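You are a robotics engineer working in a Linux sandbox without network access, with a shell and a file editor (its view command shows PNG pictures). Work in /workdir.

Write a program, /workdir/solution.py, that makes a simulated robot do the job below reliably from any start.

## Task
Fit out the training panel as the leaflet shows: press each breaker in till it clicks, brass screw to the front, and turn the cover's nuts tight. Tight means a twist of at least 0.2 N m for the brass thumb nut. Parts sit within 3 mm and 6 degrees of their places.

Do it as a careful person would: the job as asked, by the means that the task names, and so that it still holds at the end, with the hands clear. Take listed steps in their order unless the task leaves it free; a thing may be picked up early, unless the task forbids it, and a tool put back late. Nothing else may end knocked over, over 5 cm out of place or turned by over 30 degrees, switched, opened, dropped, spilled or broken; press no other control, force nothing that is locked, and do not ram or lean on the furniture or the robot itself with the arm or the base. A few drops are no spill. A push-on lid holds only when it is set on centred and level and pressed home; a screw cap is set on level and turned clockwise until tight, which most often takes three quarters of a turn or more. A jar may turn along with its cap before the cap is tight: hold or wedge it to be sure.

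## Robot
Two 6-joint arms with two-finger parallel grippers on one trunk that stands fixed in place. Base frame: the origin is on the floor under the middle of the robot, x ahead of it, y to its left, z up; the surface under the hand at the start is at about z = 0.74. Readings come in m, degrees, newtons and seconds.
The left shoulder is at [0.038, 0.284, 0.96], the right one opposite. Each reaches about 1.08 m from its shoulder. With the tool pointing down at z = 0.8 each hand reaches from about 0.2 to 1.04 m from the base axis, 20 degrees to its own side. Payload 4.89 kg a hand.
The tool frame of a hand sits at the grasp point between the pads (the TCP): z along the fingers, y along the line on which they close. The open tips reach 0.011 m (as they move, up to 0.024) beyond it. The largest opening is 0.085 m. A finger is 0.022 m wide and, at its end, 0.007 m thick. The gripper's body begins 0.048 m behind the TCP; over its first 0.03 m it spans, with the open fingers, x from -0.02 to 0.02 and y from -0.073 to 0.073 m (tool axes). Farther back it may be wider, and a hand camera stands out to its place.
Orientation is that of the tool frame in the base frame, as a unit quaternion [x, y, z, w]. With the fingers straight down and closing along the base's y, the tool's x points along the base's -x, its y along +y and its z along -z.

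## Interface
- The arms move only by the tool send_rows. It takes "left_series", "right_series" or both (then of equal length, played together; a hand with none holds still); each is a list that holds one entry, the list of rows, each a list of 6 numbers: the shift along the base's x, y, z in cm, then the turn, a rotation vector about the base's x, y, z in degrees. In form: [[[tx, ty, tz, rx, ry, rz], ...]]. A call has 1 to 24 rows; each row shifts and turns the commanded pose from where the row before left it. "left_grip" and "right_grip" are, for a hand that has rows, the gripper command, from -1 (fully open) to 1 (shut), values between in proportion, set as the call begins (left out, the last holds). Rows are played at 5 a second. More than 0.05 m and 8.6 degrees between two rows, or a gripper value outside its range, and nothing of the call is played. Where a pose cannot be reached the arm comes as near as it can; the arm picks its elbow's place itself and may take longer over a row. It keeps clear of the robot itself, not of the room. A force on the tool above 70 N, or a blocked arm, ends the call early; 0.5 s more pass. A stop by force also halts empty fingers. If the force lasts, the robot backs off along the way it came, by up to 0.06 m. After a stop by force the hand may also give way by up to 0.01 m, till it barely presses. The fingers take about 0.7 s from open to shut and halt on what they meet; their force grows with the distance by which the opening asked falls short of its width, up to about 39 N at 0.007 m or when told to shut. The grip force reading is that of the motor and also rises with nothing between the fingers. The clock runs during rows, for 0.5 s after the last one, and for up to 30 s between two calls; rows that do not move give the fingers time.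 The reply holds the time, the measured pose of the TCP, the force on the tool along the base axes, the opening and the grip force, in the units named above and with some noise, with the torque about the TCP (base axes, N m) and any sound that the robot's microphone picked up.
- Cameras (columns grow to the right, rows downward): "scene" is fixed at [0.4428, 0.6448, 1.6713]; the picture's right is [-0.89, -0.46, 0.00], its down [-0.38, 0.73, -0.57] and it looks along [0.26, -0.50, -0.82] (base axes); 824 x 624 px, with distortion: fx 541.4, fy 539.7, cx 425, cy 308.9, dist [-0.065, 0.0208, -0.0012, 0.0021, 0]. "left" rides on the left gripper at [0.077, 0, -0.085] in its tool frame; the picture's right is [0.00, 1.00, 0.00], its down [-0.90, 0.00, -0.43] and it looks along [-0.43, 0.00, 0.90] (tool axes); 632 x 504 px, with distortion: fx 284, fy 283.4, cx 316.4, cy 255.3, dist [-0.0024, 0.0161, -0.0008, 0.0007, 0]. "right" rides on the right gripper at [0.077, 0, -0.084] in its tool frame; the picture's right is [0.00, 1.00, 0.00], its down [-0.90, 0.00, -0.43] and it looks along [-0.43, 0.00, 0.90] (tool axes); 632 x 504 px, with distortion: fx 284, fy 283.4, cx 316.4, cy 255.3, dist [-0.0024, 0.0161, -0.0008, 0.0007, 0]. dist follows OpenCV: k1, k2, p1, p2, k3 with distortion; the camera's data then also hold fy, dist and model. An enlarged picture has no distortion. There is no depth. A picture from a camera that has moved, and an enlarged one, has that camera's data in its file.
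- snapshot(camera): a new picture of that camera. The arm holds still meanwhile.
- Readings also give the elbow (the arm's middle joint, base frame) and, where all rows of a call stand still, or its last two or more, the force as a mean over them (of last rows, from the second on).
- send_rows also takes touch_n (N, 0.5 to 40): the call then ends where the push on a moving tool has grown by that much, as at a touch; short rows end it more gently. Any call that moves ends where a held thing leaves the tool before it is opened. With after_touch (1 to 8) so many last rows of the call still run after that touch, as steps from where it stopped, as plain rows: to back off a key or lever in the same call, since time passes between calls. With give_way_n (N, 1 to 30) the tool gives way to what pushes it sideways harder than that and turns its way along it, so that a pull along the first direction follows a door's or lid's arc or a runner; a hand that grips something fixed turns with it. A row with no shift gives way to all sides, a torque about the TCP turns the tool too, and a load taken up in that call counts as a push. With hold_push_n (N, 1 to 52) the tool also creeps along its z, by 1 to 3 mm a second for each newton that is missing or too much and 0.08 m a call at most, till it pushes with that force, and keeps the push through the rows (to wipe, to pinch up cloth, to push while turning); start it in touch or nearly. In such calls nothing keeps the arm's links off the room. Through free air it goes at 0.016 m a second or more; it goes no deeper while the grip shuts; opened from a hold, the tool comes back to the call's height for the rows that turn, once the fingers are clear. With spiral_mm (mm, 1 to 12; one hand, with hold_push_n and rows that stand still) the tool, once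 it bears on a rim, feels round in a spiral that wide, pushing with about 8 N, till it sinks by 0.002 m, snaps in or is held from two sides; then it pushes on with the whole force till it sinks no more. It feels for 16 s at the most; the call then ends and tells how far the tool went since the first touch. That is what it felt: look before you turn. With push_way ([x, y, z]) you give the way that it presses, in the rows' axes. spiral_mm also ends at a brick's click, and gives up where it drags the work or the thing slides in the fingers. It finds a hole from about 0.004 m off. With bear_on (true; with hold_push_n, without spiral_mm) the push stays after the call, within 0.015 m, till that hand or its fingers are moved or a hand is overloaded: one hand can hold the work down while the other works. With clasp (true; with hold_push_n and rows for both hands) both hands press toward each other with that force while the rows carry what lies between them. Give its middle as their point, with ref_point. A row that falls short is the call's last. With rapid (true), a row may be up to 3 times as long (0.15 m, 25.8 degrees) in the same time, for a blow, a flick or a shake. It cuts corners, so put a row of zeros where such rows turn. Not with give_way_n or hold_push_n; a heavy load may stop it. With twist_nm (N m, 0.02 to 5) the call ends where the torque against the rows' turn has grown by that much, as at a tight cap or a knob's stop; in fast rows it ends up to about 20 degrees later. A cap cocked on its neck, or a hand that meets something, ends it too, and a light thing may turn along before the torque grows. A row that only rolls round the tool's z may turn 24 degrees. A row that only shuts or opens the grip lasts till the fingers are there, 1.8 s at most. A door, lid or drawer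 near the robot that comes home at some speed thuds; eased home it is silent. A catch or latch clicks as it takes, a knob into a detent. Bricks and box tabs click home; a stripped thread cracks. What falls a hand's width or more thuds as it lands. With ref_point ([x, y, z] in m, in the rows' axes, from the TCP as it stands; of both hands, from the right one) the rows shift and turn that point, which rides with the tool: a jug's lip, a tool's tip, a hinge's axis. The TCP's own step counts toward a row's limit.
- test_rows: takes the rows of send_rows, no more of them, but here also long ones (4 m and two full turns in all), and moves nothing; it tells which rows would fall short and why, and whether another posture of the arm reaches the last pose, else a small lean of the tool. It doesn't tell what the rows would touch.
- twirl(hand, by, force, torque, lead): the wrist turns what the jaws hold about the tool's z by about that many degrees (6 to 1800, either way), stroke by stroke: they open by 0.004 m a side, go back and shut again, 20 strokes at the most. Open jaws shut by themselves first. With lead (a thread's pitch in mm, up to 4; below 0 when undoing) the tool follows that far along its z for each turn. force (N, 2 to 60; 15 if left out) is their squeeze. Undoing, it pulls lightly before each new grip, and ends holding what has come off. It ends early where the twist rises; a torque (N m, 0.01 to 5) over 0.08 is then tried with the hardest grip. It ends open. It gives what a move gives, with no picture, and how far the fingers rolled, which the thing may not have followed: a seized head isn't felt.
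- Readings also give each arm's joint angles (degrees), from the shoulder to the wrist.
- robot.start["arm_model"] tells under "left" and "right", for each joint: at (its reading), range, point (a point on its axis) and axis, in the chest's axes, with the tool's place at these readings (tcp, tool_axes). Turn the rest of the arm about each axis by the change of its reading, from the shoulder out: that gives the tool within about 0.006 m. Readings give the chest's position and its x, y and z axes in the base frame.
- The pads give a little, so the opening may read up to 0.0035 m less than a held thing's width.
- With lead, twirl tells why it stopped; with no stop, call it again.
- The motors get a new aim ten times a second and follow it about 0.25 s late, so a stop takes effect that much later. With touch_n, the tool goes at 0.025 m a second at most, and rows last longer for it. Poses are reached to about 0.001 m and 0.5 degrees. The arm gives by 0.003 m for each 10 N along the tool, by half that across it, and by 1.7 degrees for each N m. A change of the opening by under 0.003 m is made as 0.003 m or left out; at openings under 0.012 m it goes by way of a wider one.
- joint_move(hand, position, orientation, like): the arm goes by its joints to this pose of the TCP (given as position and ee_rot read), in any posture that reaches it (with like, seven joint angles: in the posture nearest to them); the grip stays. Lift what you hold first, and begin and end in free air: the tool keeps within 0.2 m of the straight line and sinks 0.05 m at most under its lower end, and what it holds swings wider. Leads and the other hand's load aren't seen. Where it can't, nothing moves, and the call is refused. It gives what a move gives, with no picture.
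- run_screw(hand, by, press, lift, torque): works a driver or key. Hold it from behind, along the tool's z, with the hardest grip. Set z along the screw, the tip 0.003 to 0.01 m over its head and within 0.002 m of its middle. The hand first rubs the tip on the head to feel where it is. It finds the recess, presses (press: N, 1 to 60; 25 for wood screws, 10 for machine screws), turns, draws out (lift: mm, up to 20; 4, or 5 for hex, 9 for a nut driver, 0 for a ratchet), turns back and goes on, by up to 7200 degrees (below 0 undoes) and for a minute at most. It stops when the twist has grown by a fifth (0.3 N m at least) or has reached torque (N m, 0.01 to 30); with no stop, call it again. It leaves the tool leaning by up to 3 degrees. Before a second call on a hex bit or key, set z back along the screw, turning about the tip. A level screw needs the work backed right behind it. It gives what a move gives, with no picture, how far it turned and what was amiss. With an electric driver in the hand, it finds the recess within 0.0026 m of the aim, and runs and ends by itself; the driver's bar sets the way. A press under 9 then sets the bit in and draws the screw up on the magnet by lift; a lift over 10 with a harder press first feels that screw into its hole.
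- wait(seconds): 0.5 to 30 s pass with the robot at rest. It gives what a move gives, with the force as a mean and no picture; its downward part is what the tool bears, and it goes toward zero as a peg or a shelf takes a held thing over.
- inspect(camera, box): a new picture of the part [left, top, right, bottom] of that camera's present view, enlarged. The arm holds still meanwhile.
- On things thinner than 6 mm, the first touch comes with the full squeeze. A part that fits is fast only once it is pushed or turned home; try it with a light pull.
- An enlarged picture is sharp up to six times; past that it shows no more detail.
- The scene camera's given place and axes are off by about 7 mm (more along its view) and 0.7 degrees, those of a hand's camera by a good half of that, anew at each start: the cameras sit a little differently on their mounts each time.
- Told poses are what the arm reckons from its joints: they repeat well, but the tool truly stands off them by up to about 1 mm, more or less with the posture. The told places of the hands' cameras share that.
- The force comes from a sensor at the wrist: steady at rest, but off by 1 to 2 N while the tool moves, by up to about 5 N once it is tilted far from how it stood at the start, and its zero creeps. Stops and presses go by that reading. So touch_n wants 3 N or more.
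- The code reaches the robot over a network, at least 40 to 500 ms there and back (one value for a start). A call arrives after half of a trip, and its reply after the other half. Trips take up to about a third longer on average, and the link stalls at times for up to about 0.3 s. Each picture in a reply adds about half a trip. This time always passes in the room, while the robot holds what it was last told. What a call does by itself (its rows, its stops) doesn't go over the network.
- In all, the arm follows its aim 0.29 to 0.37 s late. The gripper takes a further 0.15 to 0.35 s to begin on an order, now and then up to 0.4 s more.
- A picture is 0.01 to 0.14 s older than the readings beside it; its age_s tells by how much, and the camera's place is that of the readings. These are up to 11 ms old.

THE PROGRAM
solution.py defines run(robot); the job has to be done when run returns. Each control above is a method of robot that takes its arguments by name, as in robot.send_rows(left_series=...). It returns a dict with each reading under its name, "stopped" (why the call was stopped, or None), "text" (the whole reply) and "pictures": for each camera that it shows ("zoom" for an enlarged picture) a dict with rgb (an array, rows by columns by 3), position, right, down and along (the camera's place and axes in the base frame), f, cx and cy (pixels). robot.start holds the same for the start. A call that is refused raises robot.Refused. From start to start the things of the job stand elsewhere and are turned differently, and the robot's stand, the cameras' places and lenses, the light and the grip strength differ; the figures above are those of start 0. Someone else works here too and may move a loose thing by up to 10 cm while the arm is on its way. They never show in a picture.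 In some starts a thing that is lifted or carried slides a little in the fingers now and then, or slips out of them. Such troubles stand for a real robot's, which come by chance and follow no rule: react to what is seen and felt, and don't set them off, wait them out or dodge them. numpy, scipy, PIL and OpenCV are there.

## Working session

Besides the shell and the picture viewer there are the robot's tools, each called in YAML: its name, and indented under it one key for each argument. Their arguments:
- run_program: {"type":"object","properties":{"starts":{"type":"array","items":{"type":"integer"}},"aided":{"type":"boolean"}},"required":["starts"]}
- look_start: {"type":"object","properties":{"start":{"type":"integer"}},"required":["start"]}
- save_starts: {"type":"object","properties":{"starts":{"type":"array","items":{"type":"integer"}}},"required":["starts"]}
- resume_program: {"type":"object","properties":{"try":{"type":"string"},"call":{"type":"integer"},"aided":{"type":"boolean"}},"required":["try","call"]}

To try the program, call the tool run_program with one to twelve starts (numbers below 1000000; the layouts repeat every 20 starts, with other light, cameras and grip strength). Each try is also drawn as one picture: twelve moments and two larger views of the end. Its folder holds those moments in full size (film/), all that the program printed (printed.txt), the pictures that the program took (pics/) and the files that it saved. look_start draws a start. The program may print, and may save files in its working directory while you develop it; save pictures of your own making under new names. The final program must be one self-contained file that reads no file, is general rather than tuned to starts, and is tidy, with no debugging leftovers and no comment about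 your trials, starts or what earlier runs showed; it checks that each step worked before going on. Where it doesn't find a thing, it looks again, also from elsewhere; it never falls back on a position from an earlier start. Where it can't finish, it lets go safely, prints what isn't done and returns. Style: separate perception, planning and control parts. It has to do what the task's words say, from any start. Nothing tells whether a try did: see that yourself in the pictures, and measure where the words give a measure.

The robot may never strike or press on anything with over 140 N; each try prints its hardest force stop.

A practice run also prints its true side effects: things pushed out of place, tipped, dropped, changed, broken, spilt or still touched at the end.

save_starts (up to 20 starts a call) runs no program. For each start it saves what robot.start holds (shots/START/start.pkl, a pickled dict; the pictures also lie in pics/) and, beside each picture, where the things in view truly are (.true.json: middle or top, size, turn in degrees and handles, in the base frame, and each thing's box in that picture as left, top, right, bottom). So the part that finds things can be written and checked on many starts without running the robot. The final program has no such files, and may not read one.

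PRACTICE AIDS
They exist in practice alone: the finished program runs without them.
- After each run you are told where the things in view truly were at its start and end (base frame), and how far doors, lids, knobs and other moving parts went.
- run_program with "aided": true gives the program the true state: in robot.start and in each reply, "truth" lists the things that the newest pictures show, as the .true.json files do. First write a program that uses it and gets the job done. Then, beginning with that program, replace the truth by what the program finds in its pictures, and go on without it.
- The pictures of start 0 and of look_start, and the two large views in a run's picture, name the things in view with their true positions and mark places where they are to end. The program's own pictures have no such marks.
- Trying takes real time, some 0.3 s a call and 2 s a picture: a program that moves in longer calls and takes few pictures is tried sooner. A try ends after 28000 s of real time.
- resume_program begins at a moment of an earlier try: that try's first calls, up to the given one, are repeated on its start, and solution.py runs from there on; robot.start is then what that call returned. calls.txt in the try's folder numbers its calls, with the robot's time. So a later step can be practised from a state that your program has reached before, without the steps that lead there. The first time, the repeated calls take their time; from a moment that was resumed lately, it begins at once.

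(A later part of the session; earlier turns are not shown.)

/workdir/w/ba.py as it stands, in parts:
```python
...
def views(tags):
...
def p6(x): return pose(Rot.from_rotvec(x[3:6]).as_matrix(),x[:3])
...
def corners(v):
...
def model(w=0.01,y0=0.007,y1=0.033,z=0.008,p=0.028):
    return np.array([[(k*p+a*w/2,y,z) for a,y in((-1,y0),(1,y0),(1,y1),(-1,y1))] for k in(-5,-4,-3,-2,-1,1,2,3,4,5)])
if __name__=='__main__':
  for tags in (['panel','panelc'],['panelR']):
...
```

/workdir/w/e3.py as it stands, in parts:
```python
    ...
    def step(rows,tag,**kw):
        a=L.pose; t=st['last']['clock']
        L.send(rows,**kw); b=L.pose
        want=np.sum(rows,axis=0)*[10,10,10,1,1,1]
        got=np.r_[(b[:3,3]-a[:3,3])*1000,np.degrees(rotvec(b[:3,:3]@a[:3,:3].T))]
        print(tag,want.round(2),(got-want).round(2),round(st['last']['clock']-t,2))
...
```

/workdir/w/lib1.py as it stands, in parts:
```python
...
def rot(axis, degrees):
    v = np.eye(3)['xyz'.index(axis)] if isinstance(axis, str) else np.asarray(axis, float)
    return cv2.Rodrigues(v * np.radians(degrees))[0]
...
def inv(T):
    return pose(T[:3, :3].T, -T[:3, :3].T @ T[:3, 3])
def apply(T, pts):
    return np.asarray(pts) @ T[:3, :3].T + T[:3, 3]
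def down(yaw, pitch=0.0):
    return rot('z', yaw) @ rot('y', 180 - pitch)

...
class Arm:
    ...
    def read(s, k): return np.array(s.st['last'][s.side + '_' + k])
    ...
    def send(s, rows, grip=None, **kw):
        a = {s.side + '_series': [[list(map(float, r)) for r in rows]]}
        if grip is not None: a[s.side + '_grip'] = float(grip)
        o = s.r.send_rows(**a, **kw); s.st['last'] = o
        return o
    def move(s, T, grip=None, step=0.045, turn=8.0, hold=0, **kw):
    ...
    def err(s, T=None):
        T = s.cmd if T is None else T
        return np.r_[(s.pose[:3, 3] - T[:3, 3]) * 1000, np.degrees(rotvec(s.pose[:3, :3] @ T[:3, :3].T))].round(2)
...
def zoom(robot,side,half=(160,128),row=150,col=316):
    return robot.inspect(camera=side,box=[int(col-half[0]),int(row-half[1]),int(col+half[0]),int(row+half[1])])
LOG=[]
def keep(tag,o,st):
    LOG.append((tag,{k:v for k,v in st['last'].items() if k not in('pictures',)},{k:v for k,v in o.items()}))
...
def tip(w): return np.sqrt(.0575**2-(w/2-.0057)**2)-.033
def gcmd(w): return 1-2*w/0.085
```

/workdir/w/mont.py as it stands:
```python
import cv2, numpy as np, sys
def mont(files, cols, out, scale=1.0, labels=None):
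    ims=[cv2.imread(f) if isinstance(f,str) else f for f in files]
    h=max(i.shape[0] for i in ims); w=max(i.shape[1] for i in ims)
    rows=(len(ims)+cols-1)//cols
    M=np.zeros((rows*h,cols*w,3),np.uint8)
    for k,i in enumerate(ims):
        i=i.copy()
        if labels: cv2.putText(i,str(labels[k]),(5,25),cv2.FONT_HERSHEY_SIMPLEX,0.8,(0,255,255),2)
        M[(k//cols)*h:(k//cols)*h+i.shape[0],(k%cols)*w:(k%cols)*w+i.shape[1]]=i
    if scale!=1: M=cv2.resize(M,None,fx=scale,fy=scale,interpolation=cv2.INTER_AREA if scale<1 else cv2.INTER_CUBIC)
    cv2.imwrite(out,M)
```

View /workdir/w/a.png

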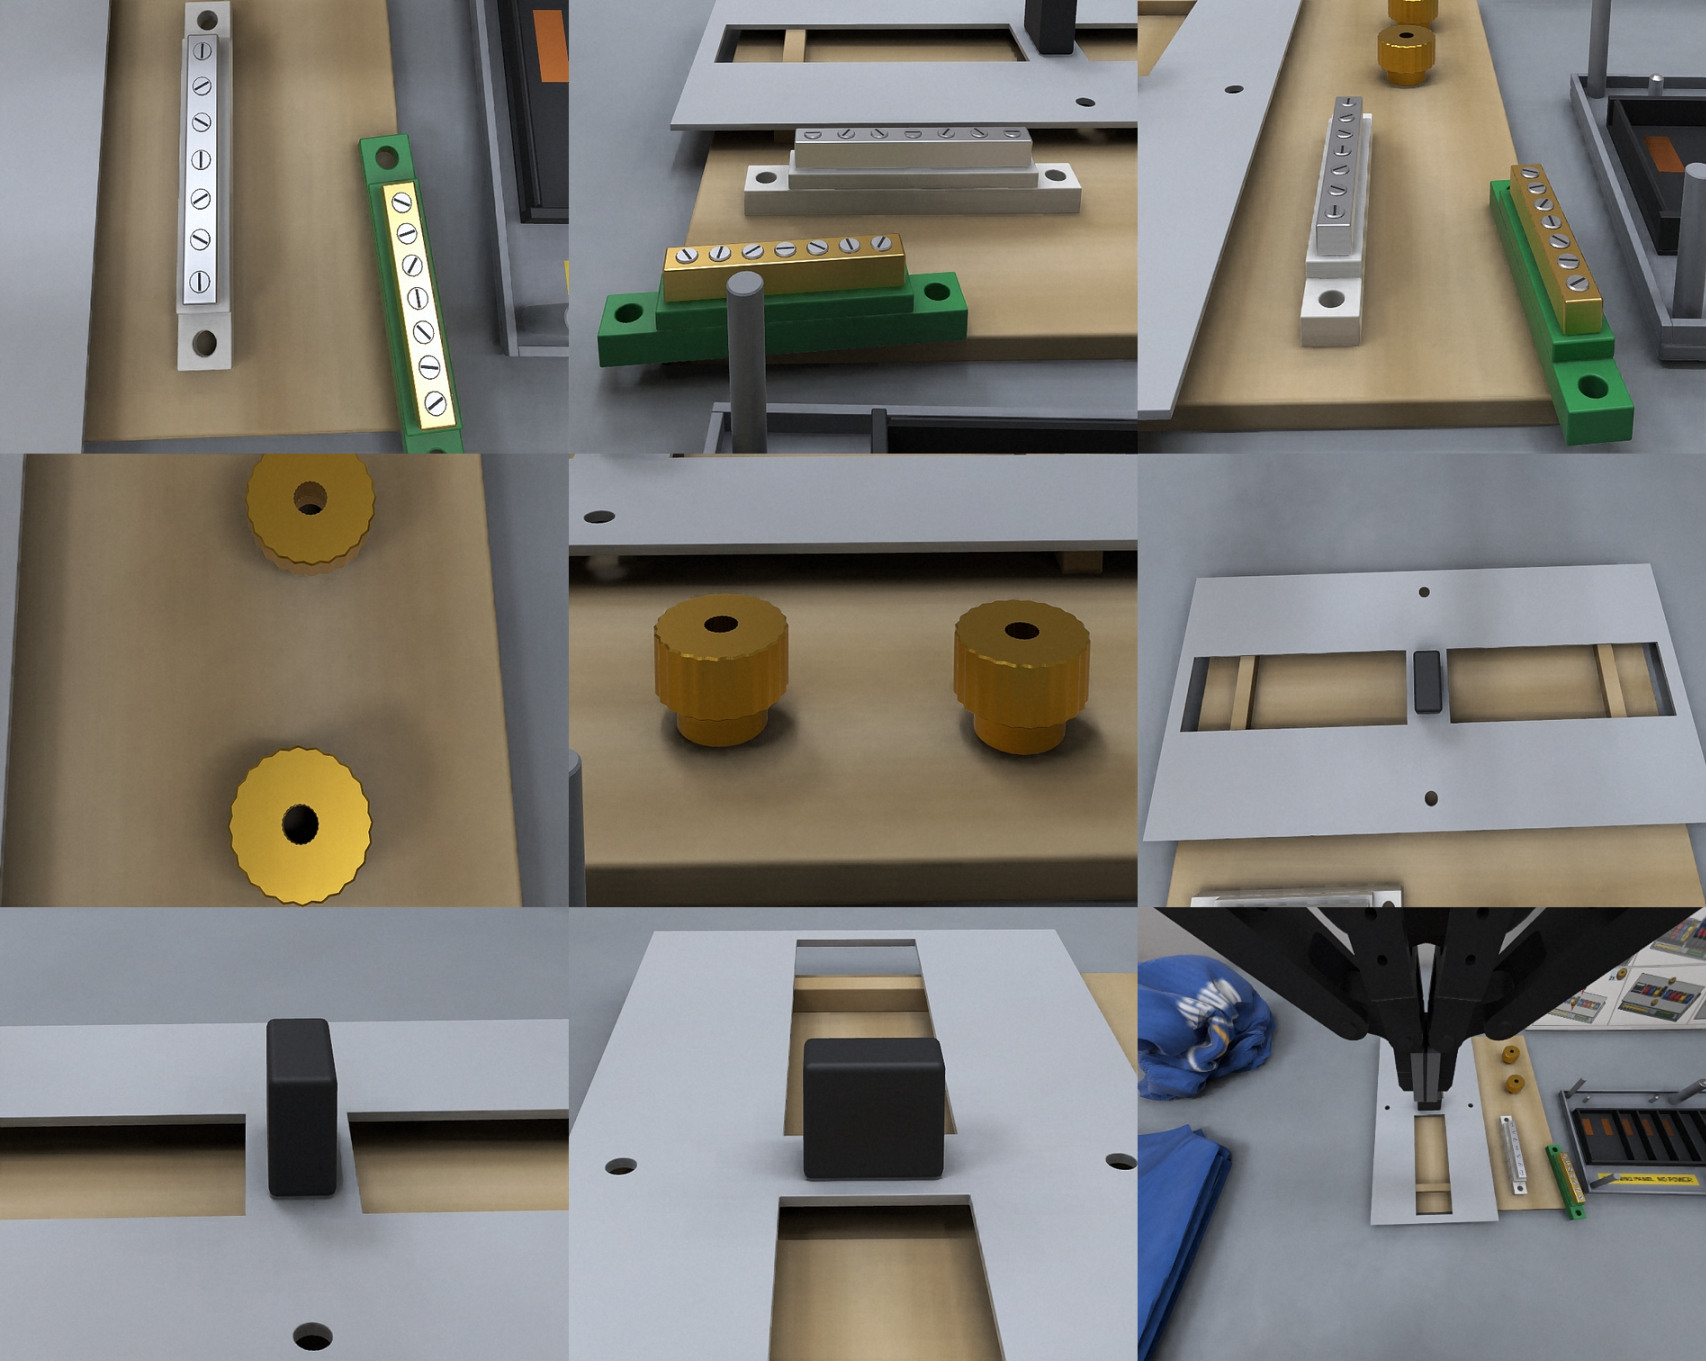

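```bash
cd /workdir; mkdir -p src; cat > src/a_geometry.py <<'E'
import itertools

import cv2
import numpy as np
from scipy.optimize import least_squares
from scipy.spatial.transform import Rotation

MM = 0.001
EX, EY, EZ = np.eye(3)


# =============================================================================
# Geometry
# =============================================================================

def turn(axis, degrees):
    """Rotation matrix about a unit axis."""
    return cv2.Rodrigues(np.asarray(axis, float) * np.radians(degrees))[0]


def turn_vector(matrix):
    """Rotation vector of a matrix, in radians."""
    return Rotation.from_matrix(matrix).as_rotvec()


def frame(rotation=None, place=(0, 0, 0)):
    pose = np.eye(4)
    if rotation is not None:
        pose[:3, :3] = rotation
    pose[:3, 3] = place
    return pose


def inverse(pose):
    return frame(pose[:3, :3].T, -pose[:3, :3].T @ pose[:3, 3])


def carry(pose, points):
    """Points given in the frame `pose`, expressed in its parent frame."""
    return np.asarray(points) @ pose[:3, :3].T + pose[:3, 3]


def shifted(pose, shift):
    return frame(pose[:3, :3], pose[:3, 3] + shift)


def nudged(pose, step, pivot):
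    """The pose after a shift (step[:3]) and a turn about a pivot (step[3:], radians)."""
    rotation = cv2.Rodrigues(np.asarray(step[3:], float))[0]
    return frame(rotation, pivot - rotation @ pivot + step[:3]) @ pose


def gap(a, b):
    """Distance (m) and angle (degrees) between two poses."""
    angle = np.degrees(np.linalg.norm(turn_vector(a[:3, :3] @ b[:3, :3].T)))
    return np.linalg.norm(a[:3, 3] - b[:3, 3]), angle


def yaw_of(pose):
    return np.degrees(np.arctan2(pose[1, 0], pose[0, 0]))


def tilt_of(pose):
    return np.degrees(np.arccos(np.clip(pose[2, 2], -1, 1)))


def unit(vectors):
    return vectors / np.linalg.norm(vectors, axis=-1, keepdims=True)


def pointing_down(yaw, lean=0.0):
    """Tool orientation. At yaw 0 the camera is on the robot's side; a lean lowers it."""
    return turn(EZ, yaw) @ turn(EY, 180 - lean)
E
cat > src/b_shape.py <<'E'


class Solid:
    """A box, or an upright cylinder inside that box. A flat one is a mark on a face."""

    def __init__(self, x, y, z, colour, round_=False):
        self.low, self.high = np.array([x, y, z], float).T * MM
        self.colour = colour
        self.round = round_


def span(middle, half):
    return middle - half, middle + half


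def cylinder(x, y, radius, z, colour):
    return Solid(span(x, radius), span(y, radius), z, colour, True)


class Shape:
    """A rigid thing made of solids, with sample points on its edges and faces."""

    def __init__(self, solids, spacing=5 * MM):
        self.solids = solids
        self.spacing = spacing
        bodies = [s for s in solids if s.high[2] > s.low[2]]
        self.middles = np.array([(s.low + s.high) / 2 for s in bodies])
        self.halves = np.array([(s.high - s.low) / 2 for s in bodies])
        self.rounds = np.array([s.round for s in bodies])
        self.colours = np.array([s.colour for s in bodies])
        self.low = (self.middles - self.halves).min(0)
        self.high = (self.middles + self.halves).max(0)
        self.middle = (self.low + self.high) / 2
        self.corners = np.array(list(itertools.product(*zip(self.low, self.high))))
        self._edges = None

    def distances(self, points):
        """Signed distance from each point to each solid."""
        offset = np.abs(points[:, None] - self.middles)
        over = offset - self.halves
        radial = np.hypot(offset[..., 0], offset[..., 1]) - self.halves[:, 0]
        over[:, self.rounds, 0] = radial[:, self.rounds]
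        over[:, self.rounds, 1] = -1.0
        return np.linalg.norm(np.maximum(over, 0), axis=2) + np.minimum(over.max(2), 0)

    def hides(self, points, eye, margin=-0.2 * MM):
        """Which points have a solid between them and the eye (both in this shape's frame)."""
        start = points[:, None] - self.middles
        way = (eye - points)[:, None]
        way = np.where(np.abs(way) < 1e-9, 1e-9, way)
        halves = self.halves + margin
        first, second = (-halves - start) / way, (halves - start) / way
        enter, leave = np.minimum(first, second).max(2), np.maximum(first, second).min(2)
        a = (way[..., :2] ** 2).sum(2)
        b = (start[..., :2] * way[..., :2]).sum(2)
        square = b * b - a * ((start[..., :2] ** 2).sum(2) - halves[:, 0] ** 2)
        root = np.sqrt(np.maximum(square, 0))
        enter = np.where(self.rounds, np.maximum(enter, (-b - root) / a), enter)
        leave = np.where(self.rounds, np.minimum(leave, (-b + root) / a), leave)
        return (np.minimum(leave, 1) > np.maximum(enter, 0) + 1e-9).any(1)

    def _colour_at(self, points):
        distance = self.distances(points)
        return np.where(distance.min(1) < 0, self.colours[distance.argmin(1)], "")

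    def _solid_edges(self, solid):
        """Rows of (point, half step along the edge, two directions across it)."""
        middle, half = (solid.low + solid.high) / 2, (solid.high - solid.low) / 2
        levels = {-half[2], half[2]}
        if solid.round:
            count = max(8, int(2 * np.pi * half[0] / self.spacing))
            for angle, z in itertools.product(np.arange(count) * 2 * np.pi / count, levels):
                out = np.array([np.cos(angle), np.sin(angle), 0])
                yield middle + half[0] * out + z * EZ, np.cross(EZ, out) * 0.1 * half[0], out, EZ
            return
        for axis in range(3):
            u, v = (axis + 1) % 3, (axis + 2) % 3
            count = int(round(2 * half[axis] / self.spacing))
            along, side_u, side_v = np.eye(3)[[axis, u, v]]
            for k, du, dv in itertools.product(range(count), {-half[u], half[u]}, {-half[v], half[v]}):
                point = middle + along * half[axis] * ((2 * k + 1) / count - 1) + du * side_u + dv * side_v
                yield point, along * 0.7 * half[axis] / count, side_u, side_v

    def _fixed_edges(self):
        rows = []
        for solid in self.solids:
            found = np.array(list(self._solid_edges(solid)))
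            if len(found) and solid.high[2] > solid.low[2]:
                point, _, u, v = found.transpose(1, 0, 2)
                around = np.array([self._colour_at(point + 0.1 * MM * (a * u + b * v))
                                   for a, b in ((1, 1), (1, -1), (-1, -1), (-1, 1))])
                filled = (around != "").sum(0)
                flush = (filled == 2) & ((around == solid.colour).sum(0) == 2)
                found = found[(filled < 4) & ~flush]
            rows.extend(found[:, :2] if len(found) else [])
        return np.array(rows)

    def edges(self, eye):
        """Edge points that face the eye, and a half step along the edge for each."""
        if self._edges is None:
            self._edges = self._fixed_edges()
        rows = [self._edges]
        for middle, half in zip(self.middles[self.rounds], self.halves[self.rounds]):
            to_eye = (eye - middle) * (1, 1, 0)
            cosine = half[0] / max(np.linalg.norm(to_eye), 1e-6)
            count = int(round(2 * half[2] / self.spacing))
            if cosine < 0.5 and count:
                heights = half[2] * ((2 * np.arange(count) + 1) / count - 1)
                for sign in (1, -1):
                    out = turn(EZ, sign * np.degrees(np.arccos(cosine))) @ unit(to_eye)
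                    points = middle + half[0] * out + np.outer(heights, EZ)
                    rows.append(np.stack([points, np.tile(EZ * 0.7 * half[2] / count, (count, 1))], 1))
        rows = np.concatenate(rows)
        rows = rows[~self.hides(rows[:, 0], eye)]
        return rows[:, 0], rows[:, 1]
E
cat > w/meas.py <<'E'
import sys; sys.path.insert(0,'/workdir/w')
exec(open('/workdir/src/a_geometry.py').read()); exec(open('/workdir/src/b_shape.py').read())
import ba, pickle
from mont import mont
np.set_printoptions(suppress=True,precision=3,linewidth=150)
XL=ba.p6(np.r_[np.array([0.06,-0.88,-3.0])*MM,np.radians([-0.24,0.82,-0.34])])
XR=ba.p6(np.r_[np.array([0.0,0,0])*MM,np.radians([0,0,0])])
def proj(v,P): 
    q=carry(inverse(v['cam']),P); return q[:,:2]/q[:,2:]*v['f']+v['c']
def match(v,P,D,r):
    uv=proj(v,P); t=proj(v,P+D)-uv; L=np.linalg.norm(t,axis=1); n=np.c_[-t[:,1],t[:,0]]/L[:,None]
    s=np.arange(-r-1,r+1.01,0.5)
    G=uv[:,None,None]+s[None,:,None,None]*n[:,None,None]+np.linspace(-1,1,5)[None,None,:,None]*t[:,None,None]
    im=cv2.GaussianBlur(v['rgb'].astype(np.float32),(0,0),0.6)
    G=G.astype(np.float32).reshape(len(P),-1,2)
    pr=cv2.remap(im,G[...,0],G[...,1],cv2.INTER_LINEAR).reshape(len(P),len(s),5,3).mean(2)
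    g=np.linalg.norm(pr[:,2:]-pr[:,:-2],axis=2)/(pr[:,1:-1].mean(2)+20); s=s[1:-1]
    pk=(g[:,1:-1]>g[:,:-2])&(g[:,1:-1]>=g[:,2:])
    sc=np.where(pk,g[:,1:-1]/(g[:,1:-1]+0.08)*np.exp(-(s[1:-1]/r)**2),0)
    k=sc.argmax(1)+1; i=np.arange(len(P)); a,b,c=g[i,k-1],g[i,k],g[i,k+1]
    off=s[k]+0.25*(a-c)/np.minimum(a-2*b+c,-1e-9)
    ok=(sc.max(1)>0.25)&(uv[:,0]>5)&(uv[:,1]>5)&(uv[:,0]<626)&(uv[:,1]<498)&(L>0.15)
    return uv+off[:,None]*n,n,ok,sc.max(1)
def owner(shape,P):
    out=[]
    for p in P:
        best=None
        for j,s in enumerate(shape.solids):
            m=(s.low+s.high)/2; h=(s.high-s.low)/2; d=np.abs(p-m)
            if s.round: on=abs(np.hypot(d[0],d[1])-h[0])<1e-7 and d[2]<=h[2]+1e-7
            else: on=(np.abs(d-h)<1e-7).sum()>=2 and (d<=h+1e-7).all()
            if on: best=(j,(p-s.low)/np.maximum(s.high-s.low,1e-12))
        out.append(best)
    return np.array([o[0] for o in out]),np.array([o[1] for o in out])
def measure(make,par,insts,V,radii=(8,6,4,3,2,2),fixed=(),spacing=4*MM,free=(0,1,2,5),camshift=False):
    """insts: list of poses"""
    names=[k for k in par if k not in fixed]; par=dict(par); insts=list(insts)
    for r in radii:
        sh=Shape(make(**par),spacing); obs=[]
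        for a,T in enumerate(insts):
            for b,v in enumerate(V):
                P,D=sh.edges(carry(inverse(T),v['cam'][:3,3]))
                W=carry(T,P); vis=np.ones(len(P),bool)
                for c,T2 in enumerate(insts):
                    if c!=a: vis&=~sh.hides(carry(inverse(T2),W),carry(inverse(T2),v['cam'][:3,3]),1*MM)
                P,D,W=P[vis],D[vis],W[vis]
                if not len(P): continue
                e,n,ok,w=match(v,W,D@T[:3,:3].T,r)
                if ok.sum()<3: continue
                j,fr=owner(sh,P[ok]); obs.append((a,b,j,fr,e[ok],n[ok],w[ok]))
        nf=len(free); N=len(names)
        def unpack(x):
            p=dict(par); p.update(zip(names,x[:N])); Ts=[]
            for a,T in enumerate(insts):
                st=np.zeros(6); st[list(free)]=x[N+a*nf:N+a*nf+nf]; st*=[MM,MM,MM,0.01,0.01,0.01]; Ts.append(nudged(T,st,T[:3,3]))
            return p,Ts,x[N+len(insts)*nf:].reshape(-1,2)
        def res(x):
            p,Ts,cs=unpack(x); so=make(**p); lo=np.array([s.low for s in so]); hi=np.array([s.high for s in so]); out=[]
            for a,b,j,fr,e,n,w in obs:
                out.append(((proj(V[b],carry(Ts[a],lo[j]+fr*(hi[j]-lo[j])))+cs[b]-e)*n).sum(1)*w)
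            return np.concatenate(out+[(x[:N]-x0[:N])*0.3,x[N:N+len(insts)*nf]*0.3,cs.ravel()*2])
        x0=np.r_[[par[k] for k in names],np.zeros(nf*len(insts)+2*len(V))]
        s=least_squares(res,x0,loss='cauchy',f_scale=r/6,max_nfev=12)
        par,insts,cs=unpack(s.x)
    print('med',np.median(np.abs(s.fun)).round(3),{k:round(float(v),2) for k,v in par.items()})
    for T in insts: print('  ',T[:3,3]*1000,yaw_of(T).round(2))
    return par,insts
def overlay(v,items,sc=2):
    im=cv2.resize(v['rgb'][...,::-1],None,fx=sc,fy=sc,interpolation=cv2.INTER_CUBIC)
    for sh,T in items:
        P,D=sh.edges(carry(inverse(T),v['cam'][:3,3]))
        a=(proj(v,carry(T,P-D*0.6))+0.5)*sc-0.5; b=(proj(v,carry(T,P+D*0.6))+0.5)*sc-0.5
        for p,q in zip(a,b): cv2.line(im,tuple((p*16).astype(int).tolist()),tuple((q*16).astype(int).tolist()),(255,0,255),1,cv2.LINE_AA,4)
    return im[::-1,::-1]
def getV(tags):
    V=ba.views(tags)
    for v in V: v['cam']=v['C']@(XL if v['side']=='left' else XR)
    return V
def panel(L,W,zb,rim,zr,zf,wi,wo,zw,dv,zd,ex,cy,ch,cw,px,py,pr,zp,sy,sr,tr,zt,n1,n2,ny,g1,g2,gy,nr,zn,l0,l1,ly,lh):
    s=[Solid(span(0,L),span(0,W),(0,zb),'grey')]
    for k in (1,-1):
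        s+=[Solid(span(0,L),span(k*(W-rim/2),rim/2),(zb,zr),'grey'),Solid(span(k*(L-rim/2),rim/2),span(0,W),(zb,zr),'grey')]
        s+=[Solid(span(0,ex),span(k*(wi+wo)/2,(wo-wi)/2),(zb,zw),'dark')]
        s+=[cylinder(0,k*sy,sr,(zb,zp),'grey'),cylinder(0,k*sy,tr,(zp,zt),'grey')]
        s+=[cylinder(k*px,j*py,pr,(zb,zp),'grey') for j in (1,-1)]
    s+=[Solid(span(0,ex),span(0,wi),(zb,zf),'dark')]
    s+=[Solid(span(28*k+14,dv),span(0,wi),(zf,zd),'dark') for k in range(-6,6) if k!=-5]
    s+=[Solid(span(28*k,cw),span(cy,ch),(zf,zf),'copper') for k in range(-5,6) if k]
    s+=[cylinder(x,y,nr,(zb,zn),'grey') for x,y in ((n1,ny),(n2,ny),(g1,gy),(g2,gy))]
    s+=[Solid((l0,l1),span(ly,lh),(zb,zb),'yellow')]
    return s
PP=dict(L=166,W=80,zb=6,rim=3,zr=12,zf=9,wi=39,wo=42,zw=20,dv=1,zd=19,ex=156,cy=17,ch=13,cw=5,px=156,py=70,pr=4,zp=56,sy=60,sr=7,tr=3,zt=73,n1=-130,n2=-30,ny=60,g1=42,g2=126,gy=-60,nr=3,zn=18,l0=-140,l1=-20,ly=-60,lh=8)
PAN=frame(turn(EZ,-90),[0.625,0.0705,0.74])
if __name__=='__main__':
    V=getV(['panel','panelc'])
    sh=Shape(panel(**PP))
    mont([overlay(V[i],[(sh,PAN)],1.5) for i in (0,8,11,13)],2,'a.png')
E
cd w; python3 meas.py
```

```text
(no output)
```

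View /workdir/w/a.png

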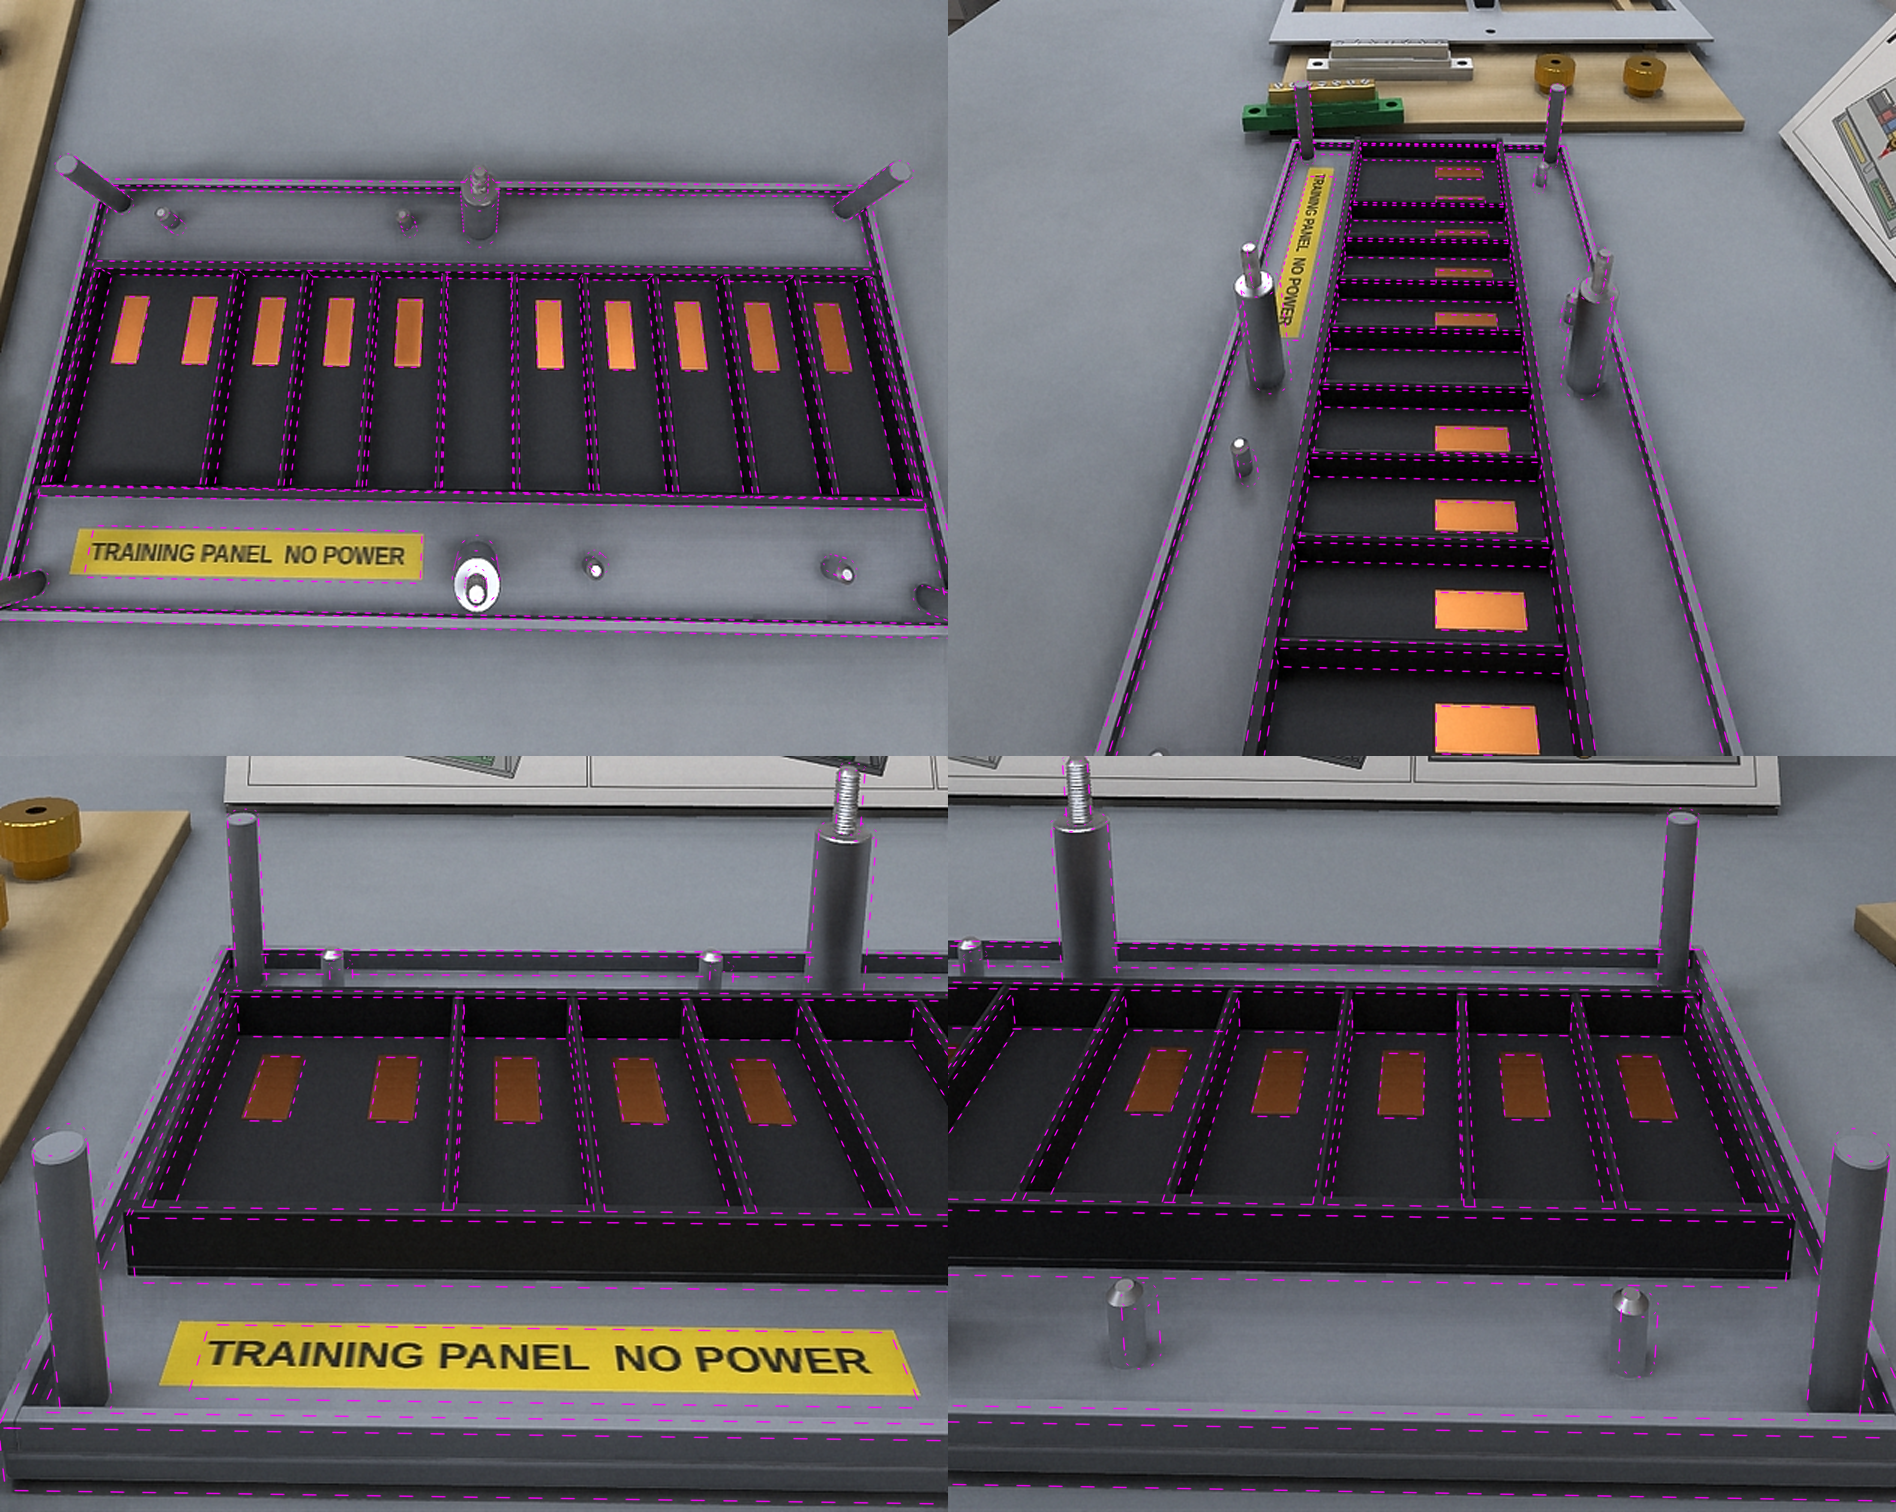

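```bash
cd /workdir/w; cat > meas2.py <<'E'
from meas import *
V=getV(['panel','panelc'])
PP.update(l0=-145,g1=40,g2=124,zb=7.5,zr=14,zw=21,zp=55,zn=19,n1=-132,n2=-32)
par,I=measure(panel,PP,[PAN],V,radii=(4,3,3,2,2),fixed=('zt',),free=(0,1,2,5))
def bar(L,W,h,L2,W2,h2,L3,W3,h3,hx,hr):
    return [Solid(span(0,L),span(0,W),(0,h),'a'),Solid(span(0,L2),span(0,W2),(h,h2),'a'),Solid(span(0,L3),span(0,W3),(h2,h3),'b'),cylinder(hx,0,hr,(h,h),'c'),cylinder(-hx,0,hr,(h,h),'c')]
V=getV(['bars'])
out=[]
p1,I1=measure(bar,dict(L=57,W=8,h=10,L2=42,W2=7,h2=16,L3=39,W3=4.5,h3=25,hx=50,hr=3.5),[frame(turn(EZ,2),[0.598,0.329,0.749])],V,radii=(7,5,4,3,2,2))
p2,I2=measure(bar,dict(L=49,W=8,h=10,L2=34,W2=7,h2=16,L3=31,W3=4.5,h3=25,hx=42,hr=3.5),[frame(turn(EZ,7),[0.56,0.265,0.749])],V,radii=(7,5,4,3,2,2))
out.append(overlay(V[2],[(Shape(bar(**p1)),I1[0]),(Shape(bar(**p2)),I2[0])],1))
def nut(r,h,r2,h2,r3):
    return [cylinder(0,0,r2,(0,h2),'a'),cylinder(0,0,r,(h2,h),'a'),cylinder(0,0,r3,(h,h),'c')]
V=getV(['nuts','bars'])
p,I=measure(nut,dict(r=12.8,h=21,r2=8.5,h2=8,r3=3.2),[frame(None,[0.708,0.311,0.749]),frame(None,[0.767,0.309,0.749])],V,radii=(12,9,6,4,3,3),spacing=2*MM,free=(0,1,2))
out.append(overlay(V[-1],[(Shape(nut(**p)),T) for T in I],1))
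def cover(L,W,t,w0,w1,wy,hx,hy,hz,sy,sr):
    s=[Solid(span(0,L),(wy,W),(0,t),'a'),Solid(span(0,L),(-W,-wy),(0,t),'a'),Solid((-L,-w1),span(0,wy),(0,t),'a'),Solid((w1,L),span(0,wy),(0,t),'a'),Solid(span(0,w0),span(0,wy),(0,t),'a')]
    return s+[Solid(span(0,hx),span(0,hy),(t,hz),'b'),cylinder(0,sy,sr,(t,t),'c'),cylinder(0,-sy,sr,(t,t),'c')]
V=getV(['cover','coverc'])
p,I=measure(cover,dict(L=164,W=78,t=3,w0=13,w1=155,wy=23,hx=7,hy=17,hz=33,sy=60,sr=3.7),[frame(turn(EZ,2),[0.668,0.444,0.758])],V,radii=(6,5,4,3,2,2))
out.append(overlay(V[5],[(Shape(cover(**p)),I[0])],1))
# right camera
V=getV(['panelR'])
M=ba.model(0.010,0.004,0.030,0.009,0.028); obs=[]
for i,v in enumerate(V):
    pr=ba.proj(v,v['C'],carry(PAN,M.reshape(-1,3))).reshape(-1,4,2)
    for q in ba.corners(v):
        k=np.argmin(np.linalg.norm(pr.mean(1)-q.mean(0),axis=1)); sh=q.mean(0)-pr[k].mean(0)
        o=[np.argmin(np.linalg.norm(q-sh-c,axis=1)) for c in pr[k]]
        if np.linalg.norm(sh)<20 and len(set(o))==4 and np.abs(q[o]-sh-pr[k]).max()<5: obs.append((i,k,q[o]))
def res(x):
    P=PAN@ba.p6(np.r_[x[6:9],0,0,x[9]])
    return np.concatenate([(ba.proj(V[i],V[i]['C']@ba.p6(x[:6]),carry(P,M[k]))-q).ravel() for i,k,q in obs]+[x[6:9]/0.0002])
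s=least_squares(res,np.zeros(10),loss='soft_l1',x_scale=0.001); print(s.x[:3]*1000,np.degrees(s.x[3:6]),s.x[6:9]*1000,np.std(s.fun))
import meas; meas.XR=ba.p6(s.x[:6])
V=getV(['brk'])
def brk(w,L,h1,h2,nw,nl,ny,h3,tw,t0,t1,h4,sy,sr):
    return [Solid(span(0,w),span(0,L),(0,h1),'dark'),Solid(span(0,w),span(0,L),(h1,h2),'a'),Solid(span(0,nw),span(ny,nl),(h2,h3),'a'),Solid(span(0,tw),(t0,t1),(h3,h4),'dark'),cylinder(0,sy,sr,(h2+0.5,h2+0.5),'c')]
I=[frame(turn(EZ,-79),[x,y,0.749]) for x,y in ((0.57,-0.262),(0.706,-0.336),(0.696,-0.281),(0.589,-0.364),(0.56,-0.211),(0.58,-0.313))]
p,I=measure(brk,dict(w=12.5,L=38,h1=23,h2=46,nw=11.5,nl=21,ny=0,h3=62,tw=6,t0=5,t1=13,h4=68,sy=-29,sr=5),I,V,radii=(5,4,3,2,2))
out.append(overlay(V[3],[(Shape(brk(**p)),T) for T in I],1))
mont(out,2,'a.png')
E
python3 meas2.py
```

```text
med 0.172 {'L': 165.92, 'W': 79.93, 'zb': 8.48, 'rim': 2.9, 'zr': 13.87, 'zf': 10.3, 'wi': 38.64, 'wo': 41.94, 'zw': 21.83, 'dv': 1.08, 'zd': 20.56, 'ex': 156.86, 'cy': 16.98, 'ch': 13.21, 'cw': 5.23, 'px': 156.05, 'py': 69.98, 'pr': 3.89, 'zp': 55.54, 'sy': 62.01, 'sr': 6.87, 'tr': 2.84, 'zt': 73.0, 'n1': -131.9, 'n2': -31.94, 'ny': 62.02, 'g1': 40.04, 'g2': 123.94, 'gy': -61.89, 'nr': 2.96, 'zn': 20.38, 'l0': -144.7, 'l1': -19.45, 'ly': -59.99, 'lh': 7.06}
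   [625.2    69.977 739.082] -89.92
med 0.262 {'L': 56.87, 'W': 7.87, 'h': 10.38, 'L2': 41.95, 'W2': 7.76, 'h2': 14.42, 'L3': 39.69, 'W3': 4.6, 'h3': 25.57, 'hx': 49.95, 'hr': 3.49}
   [597.254 329.012 748.384] 2.35
med 0.233 {'L': 48.78, 'W': 8.01, 'h': 9.58, 'L2': 33.8, 'W2': 7.78, 'h2': 15.06, 'L3': 31.81, 'W3': 4.67, 'h3': 25.39, 'hx': 42.02, 'hr': 3.57}
   [559.851 265.712 749.185] 7.17
med 0.299 {'r': 12.82, 'h': 20.89, 'r2': 8.71, 'h2': 8.35, 'r3': 3.1}
   [708.478 311.236 748.841] 0.0
   [767.515 309.692 748.863] 0.0
med 0.125 {'L': 164.26, 'W': 78.0, 't': 2.88, 'w0': 13.62, 'w1': 154.61, 'wy': 22.48, 'hx': 7.7, 'hy': 16.61, 'hz': 32.28, 'sy': 61.95, 'sr': 3.5}
   [667.91  443.866 756.838] 2.39
[ 2.104  0.41  -2.728] [ 0.151 -0.03  -0.22 ] [-0.915 -0.874  0.617] 0.6403082888461317
med 0.217 {'w': 12.27, 'L': 37.76, 'h1': 20.64, 'h2': 43.39, 'nw': 11.69, 'nl': 20.92, 'ny': 0.0, 'h3': 59.03, 'tw': 6.05, 't0': 4.51, 't1': 11.98, 'h4': 66.66, 'sy': -30.0, 'sr': 4.65}
   [ 568.48  -262.007  750.836] -78.59
   [ 705.154 -333.985  750.736] -78.52
   [ 694.139 -279.319  750.652] -78.59
   [ 589.233 -363.707  750.657] -78.48
   [ 558.139 -211.224  750.88 ] -78.52
   [ 578.904 -312.797  750.586] -78.51
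```

View /workdir/w/a.png

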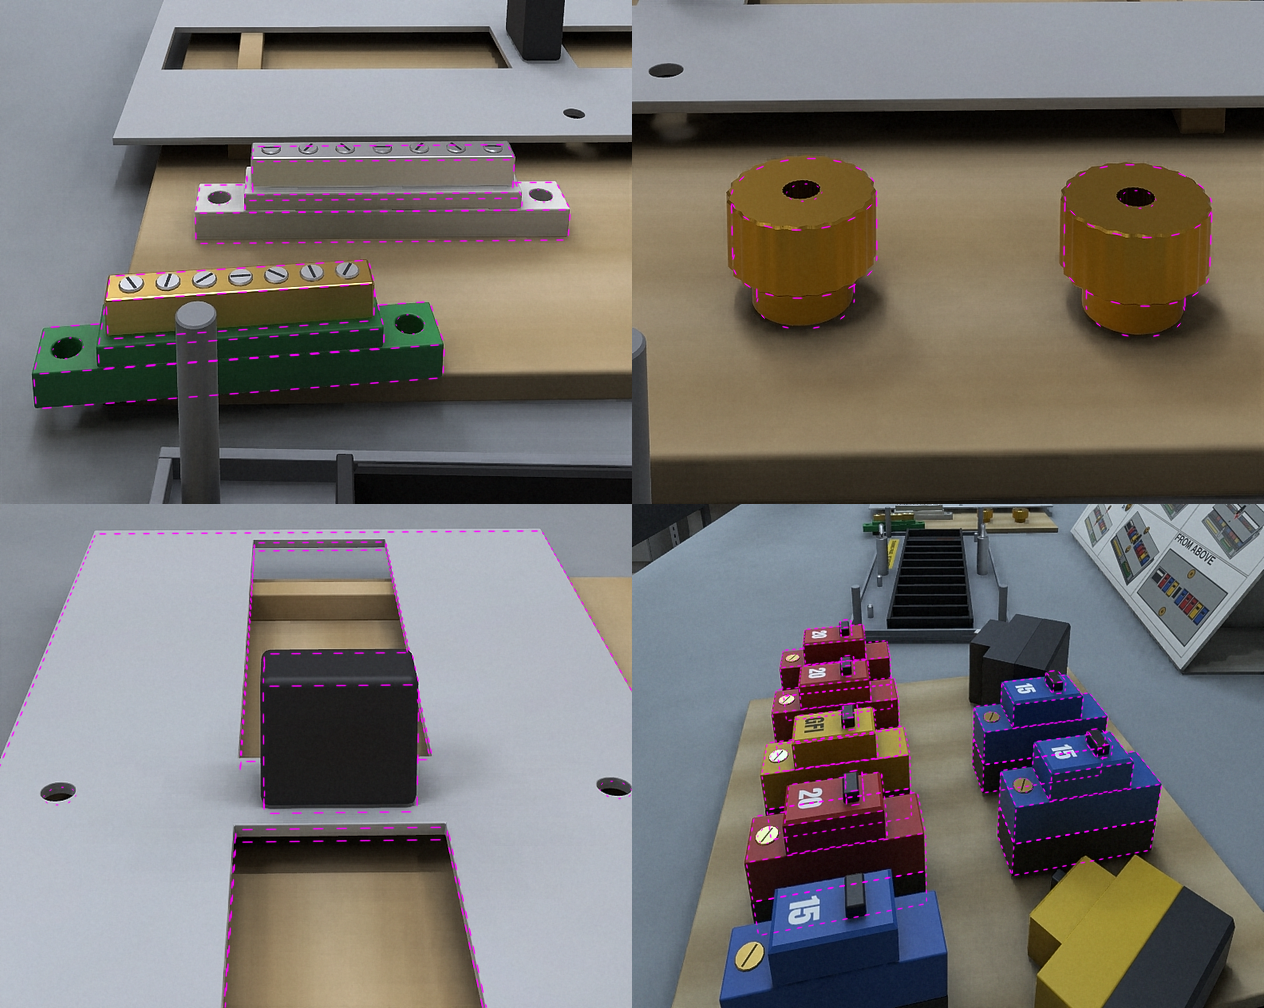

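```bash
cd /workdir
cat > w/e4.py <<'E'
def run(robot):
    st={'last':robot.start}
    np.set_printoptions(suppress=True,linewidth=150,precision=2)
    L=Arm(robot,'left',st); Rr=Arm(robot,'right',st)
    PAN=pose(rot('z',-89.92),[0.6252,0.070,0.74])
    Z=np.zeros(6)
    def say(A,tag):
        o=st['last']; extra=[l for l in o['text'].split('\n') if not l.startswith(('left_','right_','chest','clock','left joints','right joints'))]
        print(tag,round(o['clock'],1),'pos',apply(inv(PAN),A.pose[:3,3])*1000,'F',A.read('contact_force'),'T',A.read('torque'),A.read('opening'),A.read('gripper_force'),o['stopped'],extra,[k for k in o if not k.startswith(('left','right','chest','clock','text','stopped','pictures'))])
    def exact(A,T):
        A.move(T,hold=1)
        for k in range(3):
            e=A.err(T)
            if np.abs(e[:2]).max()<0.35 and np.abs(e[3:]).max()<0.3: break
            A.move(T,hold=1)
        print('  err',A.err(T))
    def up(T,d): return pose(T[:3,:3],T[:3,3]+[0,0,d])
    def pic(A,tag,half=200,row=300): keep(tag,zoom(robot,A.side,(half,half*.8),row),st)
    def pick(A,p,yaw,w,wo,tag):
        T=pose(down(yaw),np.array(p)+[0,0,tip(w)])
        A.move(up(T,0.08),gcmd(wo)); exact(A,up(T,0.02)); A.move(T,step=0.01,touch_n=6,hold=1); say(A,tag+' at')
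        A.send([Z],1); say(A,tag+' grip'); A.move(up(T,0.12),step=0.02,hold=2); say(A,tag+' lifted')
    def place(A,p,yaw,w,tag,hover=0.02):
        T=pose(down(yaw),apply(PAN,np.array(p)/1000)+[0,0,tip(w)])
        A.move(up(T,0.12)); exact(A,up(T,hover)); pic(A,tag); 
        A.move(up(T,-0.003),step=0.002,touch_n=4); say(A,tag+' touch'); print('  want z',p[2]+tip(w)*1000)
        return T
    def leave(A,wo,tag):
        A.send([Z],gcmd(wo)); say(A,tag+' open'); A.move(up(A.pose,0.10),step=0.02); pic(A,tag+'done')
    pick(L,[0.5973,0.329,0.749+0.0165],2.35,0.0095,0.03,'bar')
    place(L,[-82,62,8+16.5],-89.92,0.0095,'bar')
    for k in range(3): L.send([[0,0,-0.1,0,0,0],Z,Z]); say(L,'bar push')
    L.send([[0,0,0.3,0,0,0]]); leave(L,0.02,'bar')
    L.move(pose(down(0),[0.55,0.40,1.0]))
    pick(Rr,[0.5585,-0.2112,0.749+0.048],-78.52,0.042,0.06,'brk')
    PAN0=PAN; PAN=pose(PAN[:3,:3],PAN[:3,3]+[-0.0008,0.0008,0])
    place(Rr,[-84,0,9.5+48],-89.92,0.042,'brk',0.025)
    for k in range(12):
        Rr.send([[0,0,-0.1,0,0,0],Z,Z]); say(Rr,'brk push')
        if Rr.read('contact_force')[2]>45: break
    Rr.send([[0,0,0.5,0,0,0]]*2); say(Rr,'pull')
    leave(Rr,0.055,'brk'); PAN=PAN0
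    Rr.move(pose(down(0),[0.55,-0.40,1.0]))
    pick(L,[0.6679,0.4439,0.758+0.012],2.39,0.034,0.055,'cover')
    place(L,[0,0,55+12],-89.92,0.034,'cover',0.026)
    for k in range(2): L.send([[0,0,-0.1,0,0,0],Z,Z]); say(L,'cover push')
    L.send([[0,0,0.2,0,0,0]]); leave(L,0.055,'cover')
    pick(L,[0.7085,0.3112,0.749+0.009],0,0.026,0.045,'nut')
    place(L,[0,-62,58+9],0,0.026,'nut',0.024)
    for k in range(4):
        st['last']=robot.twirl(hand='left',by=1800,lead=1.0,torque=0.25); say(L,'twirl'); pic(L,'twirl',100)
        if st['last']['stopped']: break
    leave(L,0.04,'nut')
    pickle.dump(LOG,open('log.pkl','wb'))
E
cat w/lib1.py w/e4.py > solution.py
```

```text
(no output)
```

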